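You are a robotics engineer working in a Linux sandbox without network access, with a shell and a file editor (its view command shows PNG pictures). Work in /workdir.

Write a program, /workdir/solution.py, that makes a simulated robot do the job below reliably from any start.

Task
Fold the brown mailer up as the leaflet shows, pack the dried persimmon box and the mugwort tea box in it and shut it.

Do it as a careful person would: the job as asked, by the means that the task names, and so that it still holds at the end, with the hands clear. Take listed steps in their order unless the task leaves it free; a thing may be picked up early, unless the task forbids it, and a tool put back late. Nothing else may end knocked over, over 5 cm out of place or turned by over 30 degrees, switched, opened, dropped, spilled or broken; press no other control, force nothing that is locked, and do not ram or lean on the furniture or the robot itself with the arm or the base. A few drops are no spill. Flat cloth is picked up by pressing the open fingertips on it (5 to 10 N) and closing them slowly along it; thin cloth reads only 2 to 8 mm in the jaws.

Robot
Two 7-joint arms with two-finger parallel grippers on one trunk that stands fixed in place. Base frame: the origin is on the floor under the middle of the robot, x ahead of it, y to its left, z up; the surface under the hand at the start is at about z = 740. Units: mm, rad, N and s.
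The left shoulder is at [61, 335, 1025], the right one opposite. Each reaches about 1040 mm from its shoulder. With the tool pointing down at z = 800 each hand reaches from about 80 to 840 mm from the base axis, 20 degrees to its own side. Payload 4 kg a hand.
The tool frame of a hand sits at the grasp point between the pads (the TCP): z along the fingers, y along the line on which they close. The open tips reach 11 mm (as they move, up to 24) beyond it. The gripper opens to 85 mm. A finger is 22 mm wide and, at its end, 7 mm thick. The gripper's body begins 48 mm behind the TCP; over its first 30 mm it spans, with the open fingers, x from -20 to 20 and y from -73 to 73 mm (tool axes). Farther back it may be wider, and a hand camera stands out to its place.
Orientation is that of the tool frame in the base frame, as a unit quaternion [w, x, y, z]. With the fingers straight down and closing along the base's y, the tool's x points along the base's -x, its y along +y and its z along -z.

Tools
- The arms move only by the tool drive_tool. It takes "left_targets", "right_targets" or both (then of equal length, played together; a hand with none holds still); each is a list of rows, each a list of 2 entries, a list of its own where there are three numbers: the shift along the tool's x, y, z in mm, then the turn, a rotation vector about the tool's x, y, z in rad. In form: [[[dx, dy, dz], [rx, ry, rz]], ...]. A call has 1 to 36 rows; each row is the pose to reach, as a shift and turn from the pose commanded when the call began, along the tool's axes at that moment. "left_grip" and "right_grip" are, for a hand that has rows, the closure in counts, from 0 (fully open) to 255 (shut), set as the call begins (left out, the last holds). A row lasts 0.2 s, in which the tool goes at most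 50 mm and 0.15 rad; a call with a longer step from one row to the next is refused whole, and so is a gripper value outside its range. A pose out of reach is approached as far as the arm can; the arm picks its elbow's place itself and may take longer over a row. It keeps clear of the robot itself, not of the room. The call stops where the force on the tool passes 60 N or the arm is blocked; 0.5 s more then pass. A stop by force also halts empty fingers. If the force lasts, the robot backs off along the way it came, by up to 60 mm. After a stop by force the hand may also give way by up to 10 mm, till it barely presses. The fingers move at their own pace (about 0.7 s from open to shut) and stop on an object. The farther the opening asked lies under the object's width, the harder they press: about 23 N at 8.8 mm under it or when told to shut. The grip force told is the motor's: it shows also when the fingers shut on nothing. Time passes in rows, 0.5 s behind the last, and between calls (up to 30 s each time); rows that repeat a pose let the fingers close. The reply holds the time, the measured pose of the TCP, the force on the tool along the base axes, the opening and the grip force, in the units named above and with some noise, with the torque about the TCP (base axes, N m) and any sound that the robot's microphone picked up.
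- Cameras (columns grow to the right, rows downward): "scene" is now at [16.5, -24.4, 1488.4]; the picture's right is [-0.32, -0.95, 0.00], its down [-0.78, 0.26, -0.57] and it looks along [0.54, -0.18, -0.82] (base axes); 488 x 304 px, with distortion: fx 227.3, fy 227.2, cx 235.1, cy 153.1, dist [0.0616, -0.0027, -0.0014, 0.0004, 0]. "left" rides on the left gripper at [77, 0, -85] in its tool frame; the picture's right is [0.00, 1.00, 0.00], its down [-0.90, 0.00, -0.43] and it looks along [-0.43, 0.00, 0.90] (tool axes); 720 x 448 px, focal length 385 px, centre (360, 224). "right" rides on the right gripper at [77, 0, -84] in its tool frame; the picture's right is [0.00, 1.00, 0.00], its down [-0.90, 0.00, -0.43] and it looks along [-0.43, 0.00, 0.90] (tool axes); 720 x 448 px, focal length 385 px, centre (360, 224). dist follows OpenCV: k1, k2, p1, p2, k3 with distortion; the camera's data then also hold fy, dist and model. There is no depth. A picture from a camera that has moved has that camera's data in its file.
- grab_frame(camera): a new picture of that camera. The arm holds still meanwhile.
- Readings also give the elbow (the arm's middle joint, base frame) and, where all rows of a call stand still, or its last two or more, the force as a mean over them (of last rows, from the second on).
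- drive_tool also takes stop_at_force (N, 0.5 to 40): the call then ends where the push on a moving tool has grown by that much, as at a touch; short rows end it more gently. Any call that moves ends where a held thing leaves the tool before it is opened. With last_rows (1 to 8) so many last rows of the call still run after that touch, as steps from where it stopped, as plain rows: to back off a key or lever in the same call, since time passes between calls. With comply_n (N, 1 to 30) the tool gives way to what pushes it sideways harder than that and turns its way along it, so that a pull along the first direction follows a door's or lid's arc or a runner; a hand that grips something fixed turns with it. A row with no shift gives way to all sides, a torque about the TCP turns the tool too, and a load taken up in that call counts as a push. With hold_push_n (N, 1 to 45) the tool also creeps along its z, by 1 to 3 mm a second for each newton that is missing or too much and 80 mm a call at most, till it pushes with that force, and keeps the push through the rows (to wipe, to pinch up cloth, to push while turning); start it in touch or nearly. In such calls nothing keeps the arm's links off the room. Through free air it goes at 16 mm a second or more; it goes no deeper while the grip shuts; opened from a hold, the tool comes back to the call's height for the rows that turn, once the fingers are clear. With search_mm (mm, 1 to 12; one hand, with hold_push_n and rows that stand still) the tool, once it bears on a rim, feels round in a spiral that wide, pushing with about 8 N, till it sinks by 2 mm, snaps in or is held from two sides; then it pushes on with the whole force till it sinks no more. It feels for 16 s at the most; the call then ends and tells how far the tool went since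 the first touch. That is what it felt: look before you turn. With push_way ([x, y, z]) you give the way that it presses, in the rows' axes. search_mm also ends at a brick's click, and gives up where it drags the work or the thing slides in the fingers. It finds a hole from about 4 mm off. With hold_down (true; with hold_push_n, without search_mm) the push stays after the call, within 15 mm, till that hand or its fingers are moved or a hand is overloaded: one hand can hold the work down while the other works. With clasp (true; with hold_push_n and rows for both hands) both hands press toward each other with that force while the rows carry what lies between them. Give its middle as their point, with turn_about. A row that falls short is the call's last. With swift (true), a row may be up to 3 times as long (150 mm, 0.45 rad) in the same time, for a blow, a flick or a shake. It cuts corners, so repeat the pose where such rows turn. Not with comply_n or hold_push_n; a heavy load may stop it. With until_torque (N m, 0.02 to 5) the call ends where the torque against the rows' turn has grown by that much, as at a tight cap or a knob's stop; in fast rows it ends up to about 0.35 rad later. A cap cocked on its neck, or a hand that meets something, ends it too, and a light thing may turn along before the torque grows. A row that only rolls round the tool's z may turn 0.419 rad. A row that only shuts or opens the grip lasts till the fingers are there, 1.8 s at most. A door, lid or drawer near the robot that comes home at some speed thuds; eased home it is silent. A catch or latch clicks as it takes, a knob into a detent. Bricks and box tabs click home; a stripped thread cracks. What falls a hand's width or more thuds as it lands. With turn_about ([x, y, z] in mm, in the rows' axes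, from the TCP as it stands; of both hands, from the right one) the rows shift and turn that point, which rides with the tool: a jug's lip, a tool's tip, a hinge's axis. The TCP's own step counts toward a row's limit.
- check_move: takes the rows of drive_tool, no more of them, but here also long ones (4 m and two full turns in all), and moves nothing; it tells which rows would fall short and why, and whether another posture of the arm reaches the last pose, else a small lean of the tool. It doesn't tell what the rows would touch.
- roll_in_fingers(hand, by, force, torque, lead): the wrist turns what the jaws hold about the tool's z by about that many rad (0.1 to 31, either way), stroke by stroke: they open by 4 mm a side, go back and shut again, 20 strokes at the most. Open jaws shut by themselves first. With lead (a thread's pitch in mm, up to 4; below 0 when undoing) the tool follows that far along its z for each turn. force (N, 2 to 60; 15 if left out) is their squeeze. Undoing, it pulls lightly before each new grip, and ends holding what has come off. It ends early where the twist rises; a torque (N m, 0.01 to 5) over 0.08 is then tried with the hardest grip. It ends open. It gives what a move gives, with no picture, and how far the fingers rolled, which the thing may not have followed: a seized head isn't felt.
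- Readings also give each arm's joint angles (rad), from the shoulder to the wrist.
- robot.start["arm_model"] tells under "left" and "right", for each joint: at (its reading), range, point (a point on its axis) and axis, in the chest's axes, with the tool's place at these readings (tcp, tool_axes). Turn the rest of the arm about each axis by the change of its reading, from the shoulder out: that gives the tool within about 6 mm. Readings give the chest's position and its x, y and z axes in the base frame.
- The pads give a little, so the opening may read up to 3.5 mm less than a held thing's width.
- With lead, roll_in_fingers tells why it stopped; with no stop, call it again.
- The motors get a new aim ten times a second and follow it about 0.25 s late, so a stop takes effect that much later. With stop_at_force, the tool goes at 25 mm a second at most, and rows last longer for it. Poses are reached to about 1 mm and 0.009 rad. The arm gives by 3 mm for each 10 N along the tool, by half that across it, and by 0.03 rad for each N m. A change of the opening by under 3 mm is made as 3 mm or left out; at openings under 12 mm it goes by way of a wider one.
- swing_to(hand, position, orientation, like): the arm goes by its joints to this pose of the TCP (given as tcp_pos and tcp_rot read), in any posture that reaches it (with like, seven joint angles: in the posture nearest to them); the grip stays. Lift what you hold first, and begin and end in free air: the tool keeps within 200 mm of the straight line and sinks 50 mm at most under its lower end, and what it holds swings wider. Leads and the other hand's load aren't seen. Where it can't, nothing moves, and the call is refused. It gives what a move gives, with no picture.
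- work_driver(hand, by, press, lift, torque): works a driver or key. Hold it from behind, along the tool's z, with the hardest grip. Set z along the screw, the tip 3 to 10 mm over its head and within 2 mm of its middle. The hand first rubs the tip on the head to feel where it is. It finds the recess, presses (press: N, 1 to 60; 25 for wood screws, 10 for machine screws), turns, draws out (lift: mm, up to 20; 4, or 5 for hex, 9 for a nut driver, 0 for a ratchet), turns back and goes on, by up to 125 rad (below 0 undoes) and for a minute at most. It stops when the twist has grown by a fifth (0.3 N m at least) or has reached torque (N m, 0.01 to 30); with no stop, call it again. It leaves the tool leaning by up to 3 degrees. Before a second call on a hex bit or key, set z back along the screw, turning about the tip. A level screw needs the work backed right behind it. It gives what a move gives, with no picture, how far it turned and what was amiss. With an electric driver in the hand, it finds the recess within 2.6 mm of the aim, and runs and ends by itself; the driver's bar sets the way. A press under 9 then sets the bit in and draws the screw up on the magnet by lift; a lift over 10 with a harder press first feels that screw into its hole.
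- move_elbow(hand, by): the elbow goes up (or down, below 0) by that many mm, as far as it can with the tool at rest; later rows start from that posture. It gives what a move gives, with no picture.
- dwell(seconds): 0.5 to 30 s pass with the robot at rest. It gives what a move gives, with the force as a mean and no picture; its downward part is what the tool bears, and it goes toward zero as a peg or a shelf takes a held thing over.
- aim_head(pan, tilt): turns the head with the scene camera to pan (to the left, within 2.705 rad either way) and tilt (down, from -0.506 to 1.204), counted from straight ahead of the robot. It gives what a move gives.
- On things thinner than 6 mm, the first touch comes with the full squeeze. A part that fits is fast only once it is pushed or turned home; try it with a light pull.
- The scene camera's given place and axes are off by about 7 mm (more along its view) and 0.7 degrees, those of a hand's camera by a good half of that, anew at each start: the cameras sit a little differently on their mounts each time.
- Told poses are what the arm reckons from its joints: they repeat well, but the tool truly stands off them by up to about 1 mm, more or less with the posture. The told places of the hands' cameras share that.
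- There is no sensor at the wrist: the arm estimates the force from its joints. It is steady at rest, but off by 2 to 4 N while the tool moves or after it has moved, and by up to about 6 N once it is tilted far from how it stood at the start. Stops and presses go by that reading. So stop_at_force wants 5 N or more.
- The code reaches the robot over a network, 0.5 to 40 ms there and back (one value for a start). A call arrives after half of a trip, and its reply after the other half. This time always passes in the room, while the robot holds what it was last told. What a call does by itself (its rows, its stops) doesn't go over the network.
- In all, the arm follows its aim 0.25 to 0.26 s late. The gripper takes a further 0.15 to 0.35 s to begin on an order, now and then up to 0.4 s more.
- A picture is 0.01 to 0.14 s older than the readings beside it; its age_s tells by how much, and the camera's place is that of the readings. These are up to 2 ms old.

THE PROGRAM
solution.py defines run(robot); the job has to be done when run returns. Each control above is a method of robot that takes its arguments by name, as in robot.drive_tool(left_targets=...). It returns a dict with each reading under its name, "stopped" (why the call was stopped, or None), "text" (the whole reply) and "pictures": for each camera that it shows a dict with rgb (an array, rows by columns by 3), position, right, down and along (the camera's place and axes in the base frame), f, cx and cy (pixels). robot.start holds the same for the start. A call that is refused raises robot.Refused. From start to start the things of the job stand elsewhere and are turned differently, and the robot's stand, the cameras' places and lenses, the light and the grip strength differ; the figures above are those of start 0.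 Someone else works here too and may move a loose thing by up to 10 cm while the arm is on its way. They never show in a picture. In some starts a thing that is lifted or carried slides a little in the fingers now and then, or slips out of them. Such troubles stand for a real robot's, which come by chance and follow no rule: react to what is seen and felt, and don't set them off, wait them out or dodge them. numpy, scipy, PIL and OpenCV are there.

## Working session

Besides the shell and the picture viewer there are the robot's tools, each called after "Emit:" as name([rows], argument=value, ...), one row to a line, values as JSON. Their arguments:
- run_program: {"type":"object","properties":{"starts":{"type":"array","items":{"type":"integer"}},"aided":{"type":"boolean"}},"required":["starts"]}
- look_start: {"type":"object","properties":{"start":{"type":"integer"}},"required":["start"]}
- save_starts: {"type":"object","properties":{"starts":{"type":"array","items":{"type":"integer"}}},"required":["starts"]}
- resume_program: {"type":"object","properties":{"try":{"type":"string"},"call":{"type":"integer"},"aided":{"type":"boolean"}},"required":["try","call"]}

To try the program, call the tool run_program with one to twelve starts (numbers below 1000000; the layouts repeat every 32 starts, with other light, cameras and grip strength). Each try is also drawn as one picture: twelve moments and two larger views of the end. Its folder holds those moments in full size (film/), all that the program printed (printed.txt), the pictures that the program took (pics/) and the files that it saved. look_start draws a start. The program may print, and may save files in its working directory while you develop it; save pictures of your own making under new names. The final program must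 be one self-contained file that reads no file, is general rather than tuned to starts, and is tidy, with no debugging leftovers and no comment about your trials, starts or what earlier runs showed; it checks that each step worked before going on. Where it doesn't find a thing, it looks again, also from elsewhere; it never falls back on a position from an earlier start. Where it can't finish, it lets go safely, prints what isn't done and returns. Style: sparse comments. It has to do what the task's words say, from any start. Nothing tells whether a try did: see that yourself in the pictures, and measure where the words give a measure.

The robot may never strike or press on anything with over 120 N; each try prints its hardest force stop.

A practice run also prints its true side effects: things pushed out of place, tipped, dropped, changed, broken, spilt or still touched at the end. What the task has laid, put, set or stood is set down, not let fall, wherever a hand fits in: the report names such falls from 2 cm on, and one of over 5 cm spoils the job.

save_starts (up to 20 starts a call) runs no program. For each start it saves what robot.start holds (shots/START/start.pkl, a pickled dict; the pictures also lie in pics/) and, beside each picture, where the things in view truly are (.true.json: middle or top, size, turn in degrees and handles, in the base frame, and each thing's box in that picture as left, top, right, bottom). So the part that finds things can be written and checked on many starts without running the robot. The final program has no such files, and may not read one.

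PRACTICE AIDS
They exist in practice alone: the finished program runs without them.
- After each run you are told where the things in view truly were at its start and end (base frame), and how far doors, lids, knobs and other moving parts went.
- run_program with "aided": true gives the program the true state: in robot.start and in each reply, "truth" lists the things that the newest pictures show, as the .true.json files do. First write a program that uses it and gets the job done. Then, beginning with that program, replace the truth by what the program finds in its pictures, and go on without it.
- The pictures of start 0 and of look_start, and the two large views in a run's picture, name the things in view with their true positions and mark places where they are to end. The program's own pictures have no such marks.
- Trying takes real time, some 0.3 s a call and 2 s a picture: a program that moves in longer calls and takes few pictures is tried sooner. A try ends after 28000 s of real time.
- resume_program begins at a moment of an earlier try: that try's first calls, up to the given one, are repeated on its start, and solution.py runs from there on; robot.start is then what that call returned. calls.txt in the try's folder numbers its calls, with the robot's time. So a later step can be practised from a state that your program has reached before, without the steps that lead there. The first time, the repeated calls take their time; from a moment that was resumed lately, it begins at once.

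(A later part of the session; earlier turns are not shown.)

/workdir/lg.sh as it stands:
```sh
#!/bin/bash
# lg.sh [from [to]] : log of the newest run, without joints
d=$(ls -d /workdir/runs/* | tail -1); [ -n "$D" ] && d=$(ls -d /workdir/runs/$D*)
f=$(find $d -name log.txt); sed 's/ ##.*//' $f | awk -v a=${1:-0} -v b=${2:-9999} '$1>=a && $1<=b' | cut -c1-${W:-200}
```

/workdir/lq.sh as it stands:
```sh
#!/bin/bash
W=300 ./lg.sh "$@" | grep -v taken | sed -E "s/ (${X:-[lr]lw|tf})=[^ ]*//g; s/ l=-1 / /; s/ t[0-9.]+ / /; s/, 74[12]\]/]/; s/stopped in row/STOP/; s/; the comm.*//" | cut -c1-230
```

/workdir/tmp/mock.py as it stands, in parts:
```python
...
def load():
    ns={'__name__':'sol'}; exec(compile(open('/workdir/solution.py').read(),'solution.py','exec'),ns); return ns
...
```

```bash
cd /workdir && D=049_start12 X='[lr]lw|tf|[lr][fb]e|bw|fw' ./lq.sh 61 172
```

```text
61 fold_ears:380 R[-43.1 -57.9 32.5] F[1 -1 -3] o0/30 M[516, -4] 3 0 
62 fold_ears:381 L[11.9 56.1 3.2] F[0 2 21] o0/26 R[-43.0 -58.3 32.4] F[1 -1 -3] o0/30 M[516, -4] 3 0 
63 fold_ears:382 R[-31.6 -174.8 32.6] F[1 -2 -3] o0/30 M[516, -4] 3 0 
64 fold_ears:378 R[86.7 -174.9 31.5] F[1 -2 -3] o0/30 M[516, -4] 3 0 
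65 fold_ears:379 R[87.1 -141.5 31.8] F[-1 -2 -3] o0/30 M[516, -4] 3 0 
66 fold_ears:380 R[42.5 -58.0 32.2] F[0 -1 -3] o0/30 l=-6 M[516, -4] 3 0 
67 fold_ears:381 L[12.0 56.1 3.2] F[0 2 21] o0/27 R[43.0 -58.3 31.7] F[0 -1 -3] o0/29 l=-6 M[516, -4] 3 0 
68 fold_ears:382 R[31.0 -175.1 32.1] F[0 -1 -2] o0/30 M[516, -4] 3 0 
69 look:257 R[-30.5 -205.1 195.2] F[0 -1 -1] o0/30 l=-6 M[516, -4] 3 0 
71 let_go:277 L[8.3 59.2 26.1] F[0 0 -2] o0/27 l=-7 M[514, -3] 3 0 
72 run:579 L[-29.8 190.3 170.0] F[1 0 -1] o0/27 M[514, -3] 3 0 
73 hold_floor:393 R[-3.1 -55.4 42.7] F[-1 -1 -2] o0/30 l=-7 M[514, -3] 3 0 
74 press:273 R[-2.5 -54.5 13.1] F[0 -2 -1] o0/30 l=-7 M[514, -3] 3 0 
75 press:274 R[-3.6 -54.4 4.4] F[-5 -4 24] o0/27 l=-7 M[515, -3] 3 0 
76 look:257 L[-31.2 205.1 195.6] F[2 -1 0] o0/27 l=-7 M[515, -3] 3 0 
78 fold_ears:369 L[-87.6 190.2 90.5] F[2 0 0] o0/26 l=-7 M[515, -3] 3 0 
79 fold_ears:378 L[-87.6 174.2 31.6] F[1 1 -1] o0/26 M[515, -3] 3 0 
80 fold_ears:379 L[-87.4 142.2 32.4] F[1 1 -1] o0/27 M[515, -4] 4 0 
81 fold_ears:380 L[-43.5 58.7 32.5] F[3 0 -1] o0/27 M[515, -4] 4 0 
82 fold_ears:381 L[-43.3 59.0 32.6] F[3 0 -1] o0/26 R[-0.6 -55.9 4.3] F[-5 -5 24] o0/27 M[515, -4] 4 0 
83 fold_ears:382 L[-31.5 174.1 32.9] F[1 0 -2] o0/27 M[515, -4] 4 0 
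84 fold_ears:378 L[86.7 173.6 32.0] F[0 0 -1] o0/27 M[516, -4] 4 0 
85 fold_ears:379 L[90.3 148.7 32.7] F[2 10 0] o0/27 M[517, -4] 3 0 
86 fold_ears:380 L[43.5 56.7 32.2] F[0 1 -1] o0/27 l=-7 M[517, -4] 3 0 
87 fold_ears:381 L[43.4 56.9 32.2] F[0 1 -1] o0/27 R[0.1 -56.2 4.5] F[-3 -6 23] o0/27 l=-7 M[517, -4] 3 0 
88 fold_ears:382 L[31.1 174.0 32.2] F[3 -1 0] o0/26 M[517, -4] 3 0 
89 look:257 L[-29.7 205.0 195.2] F[2 0 -1] o0/27 l=-7 M[517, -4] 3 0 
91 lift_flap:387 L[0.1 245.9 50.0] F[1 0 -1] o0/27 l=-7 M[517, -4] 3 0 
92 peel:305 L[-0.1 245.4 8.4] F[0 0 0] o0/27 l=-7 M[517, -4] 3 0 
93 peel:306 L[0.1 233.9 -0.6] F[1 7 1] o0/27 M[517, -4] 3 0 
94 peel:307 L[0.1 205.8 51.4] F[-2 8 5] o0/27 liw=44 lwt=13 M[518, -4] 3 0 
95 peel:308 L[-0.2 208.9 64.4] F[0 1 -1] o0/26 liw=17 M[518, -4] 3 0 
96 look:257 L[-29.0 205.7 195.1] F[2 -1 -1] o0/27 l=-7 M[518, -4] 3 0 
98 raise_side:428 L[-0.3 244.4 59.5] F[1 1 1] o0/27 liw=17 l=-7 M[518, -4] 3 0 
99 raise_side:429 L[0.4 231.5 7.6] F[-1 9 1] o0/27 liw=18 M[518, -4] 3 0 
100 raise_side:430 L[-0.2 70.7 111.0] F[2 3 1] o0/27 liw=36 low=83 lwt=12 M[518, -4] 3 0 
101 raise_side:431 L[-0.4 234.4 70.3] F[2 -1 -1] o0/27 liw=19 low=38 lwt=3 l=-7 M[518, -4] 3 0 
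102 let_go:277 R[-5.3 -54.9 25.4] F[-1 -1 -2] o0/30 liw=19 low=38 lwt=3 l=-7 M[517, -4] 3 0 
103 hold_ears:404 R[-0.1 -97.0 90.5] F[0 0 -1] o0/30 liw=19 low=38 lwt=3 l=-7 M[517, -4] 3 0 
104 hold_ears:405 R[0.1 -97.0 77.9] F[-2 0 -1] o66/0 liw=19 low=38 lwt=3 l=-7 M[517, -4] 3 0 
105 hold_ears:406 R[1.1 -96.5 65.2] F[1 -1 6] o67/1 liw=19 low=38 lwt=3 l=-7 M[517, -4] 3 0 
106 hold_ears:407 R[1.1 -96.4 57.5] F[0 -2 5] o46/0 liw=19 low=38 lwt=3 l=-7 M[517, -4] 3 0 
107 hold_ears:408 R[1.4 -96.1 46.8] F[-1 0 11] o29/0 liw=19 low=38 lwt=3 l=-9 M[517, -4] 3 0 
108 look:257 L[-30.1 205.0 195.2] F[1 0 -2] o0/26 liw=19 l=-10 M[517, -4] 3 0 
110 crease_side:442 L[0.1 179.5 28.8] F[1 0 0] o0/27 liw=19 low=38 lwt=3 M[517, -4] 3 0 
111 crease_side:443 L[-0.8 100.0 78.5] F[3 3 0] o0/28 liw=20 low=90 lwt=4 M[517, -4] 3 0 
112 crease_side:444 L[-0.3 84.1 70.0] F[-2 3 6] o0/27 liw=41 low=90 lwt=47 l=-10 M[517, -4] 3 0 
113 bear:415 R[1.1 -96.8 50.2] F[0 -1 3] o28/0 liw=40 low=90 lwt=48 l=-9 M[517, -4] 3 0 
114 crease_side:446 L[0.0 81.6 62.5] F[-4 3 17] o0/27 liw=20 low=90 lwt=99 l=-9 M[517, -4] 3 0 
115 crease_side:447 L[0.1 81.6 62.5] F[-4 3 17] o0/27 R[1.5 -96.6 50.4] F[1 0 3] o28/0 liw=20 low=90 lwt=99 l=-9 M[517, -4] 3 0 
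116 crease_side:448 L[-0.6 235.5 109.8] F[2 -1 0] o0/27 liw=20 lwt=57 l=-9 M[517, -4] 3 0 
117 bear:415 R[2.4 -96.3 46.5] F[-2 -1 10] o30/0 liw=20 lwt=57 l=-10 M[517, -4] 3 0 
118 look:257 L[-30.8 205.2 194.9] F[2 0 -1] o0/27 liw=20 l=-10 M[517, -4] 3 0 
120 roll_side:463 L[-8.5 192.1 84.8] F[0 0 1] o66/0 liw=20 low=51 lwt=57 M[517, -4] 3 0 
121 roll_side:465 L[0.2 111.3 72.7] F[2 1 0] o66/0 liw=22 low=72 lwt=68 M[517, -4] 3 0 
122 bear:415 R[1.2 -95.9 50.2] F[0 -1 3] o28/0 liw=22 low=72 lwt=68 M[517, -4] 3 0 
123 roll_side:467 L[-0.1 83.7 52.9] F[-1 1 1] o66/0 liw=28 low=83 lwt=85 M[517, -4] 3 0 
124 roll_side:469 L[-0.0 77.5 38.4] F[1 2 2] o48/1 liw=34 low=88 lwt=90 M[517, -4] 3 0 
125 roll_side:469 L[-0.6 81.3 24.8] F[0 0 2] o42/0 liw=43 low=89 lwt=98 M[517, -4] 3 0 
126 roll_side:469 L[-0.5 83.0 13.1] F[2 0 1] o36/1 liw=54 low=89 lwt=98 M[517, -4] 3 0 
127 roll_side:469 L[-0.6 86.2 10.0] F[0 -1 2] o32/0 liw=61 low=89 lwt=98 M[517, -4] 3 0 
128 unhand:481 R[-0.1 -96.7 65.8] F[0 -1 0] o60/0 liw=60 low=89 lwt=98 M[517, -3] 3 0 
129 roll_side:471 L[-0.5 95.7 10.8] F[-1 -1 2] o9/37 liw=111 low=90 lwt=69 M[517, -4] 3 0 
130 roll_side:474 L[-0.3 95.5 10.8] F[1 1 -2] o30/0 liw=102 low=90 lwt=77 M[518, -3] 3 0 
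131 roll_side:475 L[-0.6 95.9 80.5] F[0 -1 -1] o30/0 liw=102 low=90 lwt=77 l=-8 M[518, -3] 3 0 
132 roll_side:476 L[-0.2 89.1 80.1] F[0 2 -1] o0/29 liw=102 low=90 lwt=77 l=-8 M[518, -3] 3 0 
133 roll_side:477 L[0.8 87.1 60.1] F[-1 0 18] o0/29 liw=95 low=90 lwt=85 M[517, -1] 2 0 heard: click, click
134 look:257 R[-30.5 -205.0 195.3] F[1 0 -3] o0/27 liw=86 low=90 lwt=95 l=-8 M[517, -1] 2 0 
136 lift_flap:387 R[-0.0 -245.5 50.1] F[-1 0 -1] o0/27 liw=86 low=90 lwt=95 l=-8 M[517, -1] 2 0 
137 peel:305 R[-0.2 -245.2 8.3] F[-1 -1 0] o0/27 liw=86 low=90 lwt=95 l=-8 M[517, -1] 2 0 
138 peel:306 R[-0.7 -234.3 -0.7] F[0 -7 0] o0/28 liw=86 low=90 lwt=95 l=-8 M[517, 0] 2 0 
139 peel:307 R[-0.2 -205.8 51.6] F[-2 -8 5] o0/27 liw=86 low=90 lwt=95 l=-8 riw=42 rwt=15 M[517, 0] 2 0 
140 peel:308 R[-0.1 -209.1 63.7] F[0 0 -2] o0/27 liw=86 low=90 lwt=95 l=-8 riw=16 rwt=1 M[517, 0] 2 0 
141 look:257 R[-30.0 -205.4 195.2] F[0 0 -3] o0/27 liw=86 low=90 lwt=95 l=-8 M[517, 0] 2 0 
143 raise_side:428 R[0.1 -245.6 60.5] F[0 -1 -2] o0/27 liw=86 low=90 lwt=95 l=-8 riw=16 rwt=1 M[517, 0] 2 0 
144 raise_side:429 R[0.4 -231.3 7.4] F[0 -7 0] o0/27 liw=86 low=90 lwt=94 l=-8 riw=16 rwt=1 M[517, 2] 2 0 
145 raise_side:430 R[-0.7 -71.0 110.9] F[1 -2 -3] o0/27 liw=86 low=90 lwt=94 riw=31 row=86 rwt=11 M[517, 2] 2 0 
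146 raise_side:431 R[-0.7 -235.3 70.4] F[2 -2 -3] o0/28 liw=86 low=90 lwt=94 l=-8 riw=18 row=39 rwt=4 M[517, 2] 2 0 
147 crease_side:442 R[0.0 -180.9 29.3] F[1 -1 -4] o0/27 liw=86 low=90 lwt=94 riw=18 row=39 rwt=4 M[517, 2] 2 0 
148 crease_side:443 R[0.6 -100.6 78.7] F[2 -2 -3] o0/27 liw=86 low=90 lwt=94 riw=19 row=88 rwt=5 M[517, 2] 2 0 
149 crease_side:444 R[1.1 -83.5 69.6] F[-1 -3 3] o0/27 liw=86 low=90 lwt=94 riw=39 row=90 rwt=48 M[517, 2] 2 0 
150 crease_side:446 R[1.0 -81.2 62.6] F[-3 -1 14] o0/27 liw=86 low=90 lwt=94 riw=19 row=90 rwt=99 M[517, 2] 2 0 
151 crease_side:447 L[0.6 83.5 58.9] F[0 3 16] o0/29 R[1.1 -81.2 62.6] F[-3 -1 14] o0/27 liw=86 low=90 lwt=94 riw=19 row=90 rwt=99 M[518, 2] 2 0 
152 crease_side:448 R[-0.2 -234.7 110.1] F[0 -1 -3] o0/27 liw=86 low=90 lwt=94 l=-8 riw=19 rwt=57 M[518, 2] 2 0 
153 look:257 R[-30.0 -205.3 194.7] F[0 -1 -3] o0/27 liw=86 low=90 lwt=94 l=-8 riw=19 M[518, 2] 2 0 
155 roll_side:463 R[-8.4 -191.4 84.9] F[1 -2 -1] o67/0 liw=86 low=90 lwt=94 l=-8 riw=19 row=51 rwt=57 M[518, 2] 2 0 
156 roll_side:465 R[-0.5 -110.5 71.8] F[-1 -1 0] o67/0 liw=86 low=90 lwt=94 riw=21 row=73 rwt=70 M[518, 2] 2 0 
157 roll_side:467 R[-0.2 -82.9 52.8] F[0 -1 -1] o67/0 liw=86 low=90 lwt=94 riw=26 row=84 rwt=84 M[518, 2] 2 0 
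158 roll_side:469 R[0.1 -77.3 37.7] F[0 0 0] o50/0 liw=86 low=90 lwt=94 riw=32 row=89 rwt=92 M[518, 2] 2 0 
159 roll_side:469 R[-0.2 -80.1 24.1] F[-1 0 2] o42/0 liw=86 low=90 lwt=94 riw=41 row=90 rwt=99 M[518, 2] 2 0 
160 roll_side:469 R[0.1 -82.6 12.8] F[0 1 0] o37/0 liw=86 low=90 lwt=94 riw=52 row=90 rwt=99 M[518, 2] 2 0 
161 roll_side:469 R[-0.2 -85.2 9.0] F[1 2 -1] o31/0 liw=86 low=90 lwt=94 riw=59 row=90 rwt=99 M[518, 2] 2 0 
162 let_go:277 L[-0.4 82.4 85.5] F[0 0 -2] o0/29 liw=86 low=90 lwt=93 riw=59 row=90 rwt=99 M[517, 1] 3 0 
163 roll_side:471 R[0.2 -95.0 10.8] F[0 -1 6] o9/36 liw=86 low=90 lwt=93 l=-8 riw=109 row=90 rwt=71 M[518, 3] 3 0 
164 roll_side:474 R[0.0 -95.0 12.6] F[0 0 0] o30/0 liw=86 low=90 lwt=93 l=-8 riw=101 row=90 rwt=79 M[517, 2] 3 0 
165 roll_side:475 R[-0.1 -95.6 80.9] F[0 0 -1] o30/0 liw=86 low=90 lwt=93 riw=101 row=90 rwt=79 M[517, 2] 3 0 
166 roll_side:476 R[-0.5 -88.8 79.6] F[0 -1 -1] o0/29 liw=86 low=90 lwt=93 riw=101 row=90 rwt=79 M[517, 2] 3 0 
167 roll_side:477 R[0.3 -86.0 58.3] F[-2 0 13] o0/29 liw=86 low=90 lwt=93 riw=85 row=90 rwt=95 M[517, -1] 3 0 heard: click, click
168 let_go:277 R[0.4 -88.5 100.7] F[0 -1 -1] o0/29 liw=86 low=90 lwt=93 riw=86 row=90 rwt=95 M[517, -2] 3 0 
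169 look:257 R[-30.2 -205.7 194.8] F[0 0 -4] o0/29 liw=86 low=90 lwt=93 l=-8 rwt=95 M[517, -2] 3 0 
171 steady:493 R[-25.9 -88.0 79.1] F[1 -1 -2] o0/29 liw=86 low=90 lwt=93 riw=86 row=90 rwt=95 M[517, -2] 3 0 
172 steady:494 R[-24.9 -87.7 71.2] F[-2 -3 17] o0/27 liw=86 low=90 lwt=93 riw=86 row=90 rwt=95 M[517, -2] 3 0 
```

```bash
cd /workdir && D=052_start12 X='[lr][fb]e|bw|fw|[lr]ow|[lr]wt|[lr]iw' ./lq.sh 160 280; ls runs/052_start12 runs/052_start12/film
```

```text
168 let_go:277 R[0.3 -88.3 100.8] F[0 -1 -1] o0/29 l=-8 rlw=2 M[517, -2] 3 0 
169 look:257 R[-30.4 -205.5 194.9] F[0 0 -4] o0/29 l=-8 rlw=2 M[517, -2] 3 0 
171 steady:496 R[-40.3 -94.0 92.7] F[2 -1 -2] o32/0 l=-8 M[517, -2] 3 0 
172 steady:497 R[-27.0 -95.2 53.1] F[1 0 -3] o32/0 l=-8 M[517, -2] 3 0 
173 steady:498 R[-26.4 -95.2 52.4] F[1 0 -3] o10/37 l=-8 M[517, -2] 3 0 
174 look:257 L[-30.4 205.7 195.6] F[2 -1 -1] o0/29 l=-8 rlw=2 M[516, -1] 3 0 
176 finish:624 L[175.6 262.9 180.1] F[-1 0 1] o76/0 l=-8 rlw=2 M[516, -1] 3 0 
178 pack:514 L[175.7 272.5 45.6] F[0 0 -1] o76/0 l=-8 rlw=2 M[516, -1] 3 0 
180 pack:519 L[176.0 272.6 15.6] F[0 1 2] o76/0 l=-8 rlw=2 M[516, -1] 3 0 
181 pack:520 L[176.1 272.6 9.9] F[0 1 2] o55/37 l=-8 rlw=2 M[516, -1] 3 0 
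182 pack:521 L[175.3 272.5 25.4] F[0 0 -1] o55/37 l=-8 rlw=2 M[516, -1] 3 0 
183 pack:522 L[1.1 9.9 26.9] F[0 -1 1] o55/37 l=-10 rlw=2 M[516, -1] 3 0 
184 pack:524 L[1.1 9.8 13.0] F[-2 2 5] o55/37 l=-9 rlw=2 M[517, -2] 3 0 
185 pack:525 L[0.5 9.9 13.2] F[0 0 0] o58/0 l=-9 rlw=2 M[517, -1] 3 0 
186 pack:526 L[-10.7 25.3 106.1] F[0 0 0] o59/0 l=-8 rlw=2 M[516, -1] 3 0 
187 look:257 L[-30.7 205.0 195.6] F[2 -1 -1] o0/24 l=-8 rlw=2 M[516, -1] 3 0 
189 steady:496 L[-40.5 95.6 92.5] F[2 -2 1] o32/0 rlw=2 M[516, -1] 3 0 
190 steady:497 L[-27.2 95.0 51.9] F[2 -2 2] o32/0 rlw=2 M[516, -1] 3 0 
191 steady:498 L[-26.6 94.6 51.4] F[1 -3 2] o10/37 rlw=2 M[516, -1] 3 0 
192 release:502 R[-26.1 -95.9 51.9] F[2 0 -2] o32/0 rlw=2 M[516, 0] 3 0 
193 release:503 R[-65.2 -140.0 141.1] F[-1 0 -1] o32/0 rlw=2 M[516, 0] 3 0 
194 look:257 R[-30.5 -205.5 195.3] F[0 -1 -1] o0/29 l=-8 rlw=2 M[516, 0] 3 0 
196 finish:624 R[144.1 -372.1 180.0] F[0 0 0] o76/0 l=-8 M[516, 0] 3 0 
198 pack:514 R[143.2 -383.4 46.5] F[0 0 -1] o76/0 l=-8 M[516, 0] 3 0 
200 pack:514 R[188.6 -358.5 46.8] F[0 0 -1] o76/0 l=-8 M[516, 0] 3 0 
202 pack:514 R[202.7 -350.5 45.7] F[1 0 -1] o76/0 l=-8 M[516, 0] 3 0 
204 pack:519 R[202.6 -350.3 10.9] F[-1 0 -1] o76/0 l=-8 M[516, 0] 3 0 
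205 pack:520 R[202.8 -350.3 4.9] F[0 0 0] o49/36 l=-8 M[516, 0] 3 0 
206 pack:521 R[203.2 -350.5 19.8] F[0 0 -2] o49/36 l=-8 M[516, 0] 3 0 
207 pack:522 R[1.8 -10.4 42.4] F[0 0 -1] o49/36 l=-8 M[516, 0] 3 0 
208 pack:524 R[1.5 -10.2 28.0] F[0 0 2] o49/37 l=-10 M[516, 0] 3 0 
209 pack:525 R[1.5 -10.2 26.6] F[1 -1 -2] o54/0 l=-10 M[516, 0] 3 0 
210 pack:526 R[-10.6 -25.1 100.4] F[1 0 -1] o54/0 l=-9 rlw=2 M[516, 0] 3 0 
211 look:257 R[-29.9 -206.3 195.2] F[0 -1 -3] o0/30 l=-9 rlw=2 M[516, 0] 3 0 
213 fold_tuck:535 R[68.8 -144.9 212.1] F[1 -2 -5] o76/0 l=-9 rlw=2 M[516, 0] 3 0 
214 fold_tuck:536 R[68.9 -66.7 211.2] F[2 -2 -4] o76/0 l=-9 rlw=2 M[516, 0] 3 0 
215 fold_tuck:537 R[59.0 -57.5 212.5] F[3 0 -3] o3/32 rlw=2 M[516, 0] 3 0 
216 fold_tuck:538 R[35.8 -56.9 155.0] F[-1 0 -5] o3/32 rlw=-28 tf=135 M[517, 0] 3 0 
217 fold_tuck:539 L[-26.0 94.7 51.5] F[2 -3 1] o10/36 R[36.2 -57.0 155.2] F[-1 0 -5] o3/32 rlw=-28 tf=136 M[517, 0] 3 0 
218 fold_tuck:540 R[26.2 -57.6 184.6] F[2 -2 -5] o3/32 rlw=-4 tf=81 M[516, 0] 3 0 
219 fold_tuck:541 R[26.2 -58.2 184.6] F[1 -2 -5] o30/0 l=-5 rlw=-4 tf=80 M[516, 0] 3 0 
220 fold_tuck:542 R[26.3 -166.7 185.0] F[2 -1 -4] o30/0 l=-5 rlw=-4 tf=80 M[516, 0] 3 0 
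221 fold_wing:555 R[117.3 -175.3 132.7] F[1 -1 -3] o50/0 l=-5 rlw=-4 M[516, 0] 3 0 
222 fold_wing:556 R[117.8 -132.6 133.2] F[2 -2 -4] o50/0 l=-5 rlw=-4 M[516, 0] 3 0 
223 fold_wing:557 R[57.2 -58.2 133.2] F[1 -2 -4] o50/0 l=-6 rlw=132 tf=80 M[516, 0] 3 0 
224 fold_wing:558 R[56.1 -50.8 133.1] F[3 -4 -4] o12/2 l=-2 rlw=166 tf=80 M[516, 0] 3 0 
225 fold_wing:559 L[-26.6 94.8 51.4] F[0 -2 0] o10/36 R[55.9 -50.5 133.1] F[3 -3 -4] o11/1 l=-2 rlw=167 tf=80 M[516, 0] 3 0 
226 fold_wing:560 R[50.4 -55.7 132.4] F[2 -1 -4] o50/0 l=-6 rlw=130 tf=80 M[516, 0] 3 0 
227 fold_wing:561 R[46.2 -135.8 133.0] F[1 -1 -5] o50/0 rlw=96 M[516, 0] 3 0 
228 look:257 R[-30.0 -205.0 194.8] F[-1 0 -2] o0/30 l=-6 rlw=95 tf=80 M[516, 0] 3 0 
230 steady:496 R[-40.1 -94.9 92.5] F[2 0 -2] o32/0 rlw=95 M[516, 0] 3 0 
231 steady:497 R[-27.1 -95.0 52.2] F[0 0 -3] o32/0 rlw=95 M[516, 0] 3 0 
232 steady:498 R[-26.4 -95.2 51.6] F[1 -1 -2] o10/37 rlw=95 M[516, 0] 3 0 
233 release:502 L[-27.1 94.5 52.2] F[2 -2 0] o32/0 rlw=95 M[516, 1] 3 0 
234 release:503 L[-65.1 140.0 140.9] F[0 0 0] o32/0 rlw=95 M[516, 1] 3 0 
235 look:257 L[-30.2 204.3 194.5] F[1 -1 0] o0/30 l=-6 rlw=95 tf=80 M[516, 1] 3 0 
237 fold_wing:555 L[117.9 174.9 132.5] F[0 -1 -3] o50/0 l=-6 rlw=95 M[516, 1] 3 0 
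238 fold_wing:556 L[117.9 132.9 132.9] F[2 -1 -2] o50/0 l=-6 rlw=95 M[516, 1] 3 0 
239 fold_wing:557 L[57.3 57.5 132.7] F[0 1 -1] o50/1 llw=132 l=-6 rlw=95 tf=80 M[516, 0] 3 0 
240 fold_wing:558 L[56.1 50.2 133.1] F[3 1 -1] o10/2 llw=169 l=-2 rlw=95 tf=80 M[515, 1] 3 0 
241 fold_wing:559 L[56.1 50.2 132.8] F[3 1 -2] o10/2 R[-26.7 -96.0 51.7] F[-1 -1 -2] o10/37 llw=169 l=-2 rlw=95 tf=80 M[515, 1] 3 0 
242 fold_wing:560 L[50.8 55.3 132.9] F[3 0 -3] o50/0 llw=131 l=-5 rlw=95 tf=80 M[516, 0] 3 0 
243 fold_wing:561 L[46.3 134.7 132.9] F[1 -3 -3] o50/0 llw=97 rlw=95 M[516, 1] 3 0 
244 look:257 L[-30.6 204.9 194.7] F[2 0 0] o0/27 llw=97 l=-6 rlw=95 tf=80 M[516, 1] 3 0 
246 shut_lid:575 L[49.6 22.8 225.1] F[0 1 1] o60/0 llw=97 l=-6 rlw=95 tf=80 M[516, 1] 3 0 
247 shut_lid:577 L[58.2 21.9 194.7] F[0 0 2] o60/0 llw=97 l=-6 rlw=95 tf=80 M[516, 1] 3 0 
248 shut_lid:578 L[59.4 21.7 162.2] F[-1 0 3] o61/1 llw=96 l=-6 rlw=95 tf=118 M[516, 1] 3 0 
249 shut_lid:579 L[41.7 22.4 159.8] F[2 0 0] o32/2 llw=96 rlw=95 tf=122 M[515, 1] 3 0 
250 shut_lid:580 L[8.1 21.3 145.0] F[2 1 6] o32/3 llw=96 l=21 rlw=95 tf=119 M[515, 1] 3 0 
251 shut_lid:581 R[-27.2 -95.9 52.5] F[2 -1 -3] o32/0 llw=96 l=21 rlw=95 tf=119 M[515, 1] 3 0 
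252 shut_lid:582 R[-65.7 -199.8 140.5] F[-1 0 0] o32/0 llw=96 l=22 rlw=95 tf=120 M[515, 1] 3 0 
253 shut_lid:583 R[-15.4 -199.8 149.3] F[0 0 -2] o0/30 llw=96 l=22 rlw=95 tf=120 M[515, 1] 3 0 
254 shut_lid:584 L[-28.3 22.2 81.3] F[0 -1 4] o37/2 llw=96 l=70 rlw=95 tf=111 M[522, 2] 3 0 
255 shut_lid:585 R[-20.0 -52.4 100.7] F[1 0 -2] o0/29 llw=96 l=70 rlw=95 tf=110 M[522, 2] 3 0 
256 shut_lid:586 L[-52.9 22.1 137.2] F[2 -1 -1] o48/0 llw=96 l=69 rlw=95 tf=104 M[522, 2] 3 0 
257 shut_lid:587 R[-26.4 -52.5 66.1] F[-3 -2 10] o0/26 l=91 rlw=95 tf=88 M[522, 2] 2 0 
258 shut_lid:588 L[-53.1 22.0 137.0] F[2 -1 -2] o48/0 R[-26.0 -52.5 66.1] F[-2 -2 10] o0/27 l=92 rlw=95 tf=88 M[522, 2] 2 0 
259 let_go:277 R[-26.3 -53.2 110.7] F[1 -1 -3] o0/30 llw=96 l=89 rlw=95 tf=91 M[522, 2] 2 0 
260 finish:641 L[-31.0 205.7 197.0] F[1 -1 0] o48/0 R[-30.4 -205.3 195.1] F[0 0 -2] o0/29 llw=96 rlw=95 M[522, 2] 2 0 
runs/052_start12:
calls.txt
film
film.png
goals.txt
log.txt
pics
printed.txt
solution.py
v170.pkl
v175.pkl
v177.pkl
v179.pkl
v188.pkl
v195.pkl
v197.pkl
v199.pkl
v201.pkl
v203.pkl
v212.pkl
v229.pkl
v236.pkl
v245.pkl
v261.pkl
v262.pkl

runs/052_start12/film:
00_348s.png
01_367s.png
02_387s.png
03_387s.png
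04_408s.png
05_431s.png
06_454s.png
07_479s.png
08_507s.png
09_507s.png
10_540s.png
11_561s.png
```

```bash
cd /workdir && for d in runs/049_* runs/052_*; do echo $d; grep -E "heard|left the tool" $d/log.txt | sed 's/ ##.*//' | awk '{printf "%s %s ... ", $1,$2; for(i=NF-6;i<=NF;i++) printf "%s ",$i; print ""}'; grep -E "^[0-9]+ look" $d/log.txt | head -5 | sed 's/ ##.*//' | awk '{print $1,$(NF-3),$(NF-2),$(NF-1)}' | tr '\n' ';'; echo; done; python3 - <<'E'
import json
for n in range(32):
    T=json.load(open(f'/workdir/shots/{n}/pics/000_scene.true.json')); T=T.get('things',T) if isinstance(T,dict) else T
    print(n,[(t['name'][:7],t['centre'][:2],t['yaw']) for t in T if t['name'] in('brown mailer','dried persimmon box','mugwort tea box')], [t['name'] for t in T if not t['name'].startswith(('brown','dried','mugwort'))] if n<3 else '')
E
```

```text
runs/049_start12
133 roll_side:477 ... -1, 741] 2 0 heard: click, click 
167 roll_side:477 ... -1, 742] 3 0 heard: click, click 
13 0, 742] -5;14 742] -5 0;19 1, 742] -1;20 742] -1 0;25 0, 742] 0;
runs/049_start25
134 look:257 ... 37, 741] 3 0 heard: click, click 
167 roll_side:477 ... 35, 741] 3 0 heard: click, click 
13 44, 742] -7;14 742] -7 0;19 41, 742] -1;20 742] -1 0;25 39, 742] 0;
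runs/049_start3
128 look:257 ... -53, 741] 4 0 heard: click, click 
161 roll_side:477 ... -54, 741] 4 0 heard: click, click 
13 -65, 742] -1;14 742] -1 0;19 -50, 742] 0;20 742] 0 0;43 -51, 741] 0;
runs/049_start5
127 roll_side:477 ... 0, 741] 2 0 heard: click, click 
158 roll_side:474 ... 1, 741] 2 0 heard: click, click 
176 pack:504 ... commanded pose is now the measured one 
13 5, 742] -2;14 742] -2 0;19 0, 742] 0;20 742] 0 0;43 -1, 741] 0;
runs/052_start12
169 -2, 742] 3;170 742] 3 0;174 -1, 742] 3;175 742] 3 0;187 -1, 742] 3;
0 [('brown m', [563.0, -145.0], -92.0), ('dried p', [677.0, 229.0], -89.0), ('mugwort', [677.0, -423.0], -91.0)] []
1 [('brown m', [608.0, 72.0], -121.0), ('dried p', [676.0, 381.0], -89.0), ('mugwort', [678.0, -265.0], -93.0)] []
2 [('brown m', [534.0, -104.0], -72.0), ('dried p', [680.0, 245.0], -90.0), ('mugwort', [680.0, -425.0], -90.0)] []
3 [('brown m', [618.0, -201.0], -72.0), ('dried p', [730.0, 195.0], -90.0), ('mugwort', [730.0, -475.0], -90.0)] 
4 [('brown m', [569.0, -169.0], -45.0), ('dried p', [643.0, 215.0], -99.0), ('mugwort', [680.0, -475.0], -90.0)] 
5 [('brown m', [561.0, 10.0], -129.0), ('dried p', [649.0, 379.0], -88.0), ('mugwort', [677.0, -316.0], -91.0)] 
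6 [('brown m', [598.0, -186.0], -99.0), ('dried p', [730.0, 195.0], -90.0), ('mugwort', [730.0, -475.0], -90.0)] 
7 [('brown m', [552.0, 25.0], -105.0), ('dried p', [680.0, 295.0], -90.0), ('mugwort', [680.0, -375.0], -90.0)] 
8 [('brown m', [622.0, -70.0], -85.0), ('dried p', [680.0, 295.0], -90.0), ('mugwort', [680.0, -375.0], -90.0)] 
9 [('brown m', [579.0, -48.0], -100.0), ('dried p', [648.0, 324.0], -92.0), ('mugwort', [680.0, -375.0], -90.0)] 
10 [('brown m', [559.0, -21.0], -74.0), ('dried p', [647.0, 331.0], -82.0), ('mugwort', [676.0, -372.0], -86.0)] 
11 [('brown m', [606.0, -101.0], -72.0), ('dried p', [730.0, 245.0], -90.0), ('mugwort', [730.0, -425.0], -90.0)] 
12 [('brown m', [559.0, -45.0], -124.0), ('dried p', [678.0, 280.0], -89.0), ('mugwort', [679.0, -375.0], -91.0)] 
13 [('brown m', [582.0, -53.0], -91.0), ('dried p', [680.0, 295.0], -90.0), ('mugwort', [677.0, -338.0], -88.0)] 
14 [('brown m', [610.0, -60.0], -93.0), ('dried p', [730.0, 345.0], -90.0), ('mugwort', [730.0, -325.0], -90.0)] 
15 [('brown m', [574.0, -31.0], -96.0), ('dried p', [680.0, 245.0], -90.0), ('mugwort', [680.0, -425.0], -90.0)] 
16 [('brown m', [595.0, -3.0], -111.0), ('dried p', [725.0, 272.0], -90.0), ('mugwort', [730.0, -375.0], -90.0)] 
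17 [('brown m', [544.0, -140.0], -115.0), ('dried p', [680.0, 195.0], -90.0), ('mugwort', [680.0, -475.0], -90.0)] 
18 [('brown m', [564.0, -23.0], -121.0), ('dried p', [645.0, 326.0], -95.0), ('mugwort', [678.0, -372.0], -88.0)] 
19 [('brown m', [540.0, -86.0], -61.0), ('dried p', [680.0, 295.0], -90.0), ('mugwort', [677.0, -364.0], -92.0)] 
20 [('brown m', [618.0, 30.0], -102.0), ('dried p', [725.0, 336.0], -87.0), ('mugwort', [730.0, -325.0], -90.0)] 
21 [('brown m', [586.0, -184.0], -77.0), ('dried p', [730.0, 195.0], -90.0), ('mugwort', [730.0, -475.0], -90.0)] 
22 [('brown m', [555.0, -88.0], -89.0), ('dried p', [680.0, 295.0], -90.0), ('mugwort', [680.0, -375.0], -90.0)] 
23 [('brown m', [568.0, -170.0], -110.0), ('dried p', [680.0, 195.0], -90.0), ('mugwort', [680.0, -475.0], -90.0)] 
24 [('brown m', [565.0, -83.0], -106.0), ('dried p', [644.0, 328.0], -95.0), ('mugwort', [676.0, -358.0], -93.0)] 
25 [('brown m', [602.0, 36.0], -115.0), ('dried p', [680.0, 395.0], -90.0), ('mugwort', [677.0, -261.0], -94.0)] 
26 [('brown m', [600.0, -165.0], -87.0), ('dried p', [730.0, 228.0], -90.0), ('mugwort', [730.0, -425.0], -90.0)] 
27 [('brown m', [607.0, -15.0], -99.0), ('dried p', [703.0, 323.0], -90.0), ('mugwort', [730.0, -375.0], -90.0)] 
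28 [('brown m', [545.0, -153.0], -102.0), ('dried p', [680.0, 245.0], -90.0), ('mugwort', [680.0, -425.0], -90.0)] 
29 [('brown m', [594.0, -39.0], -69.0), ('dried p', [641.0, 375.0], -89.0), ('mugwort', [680.0, -325.0], -90.0)] 
30 [('brown m', [568.0, -63.0], -68.0), ('dried p', [648.0, 320.0], -93.0), ('mugwort', [676.0, -355.0], -86.0)] 
31 [('brown m', [612.0, -33.0], -111.0), ('dried p', [680.0, 295.0], -90.0), ('mugwort', [680.0, -375.0], -90.0)] 
```

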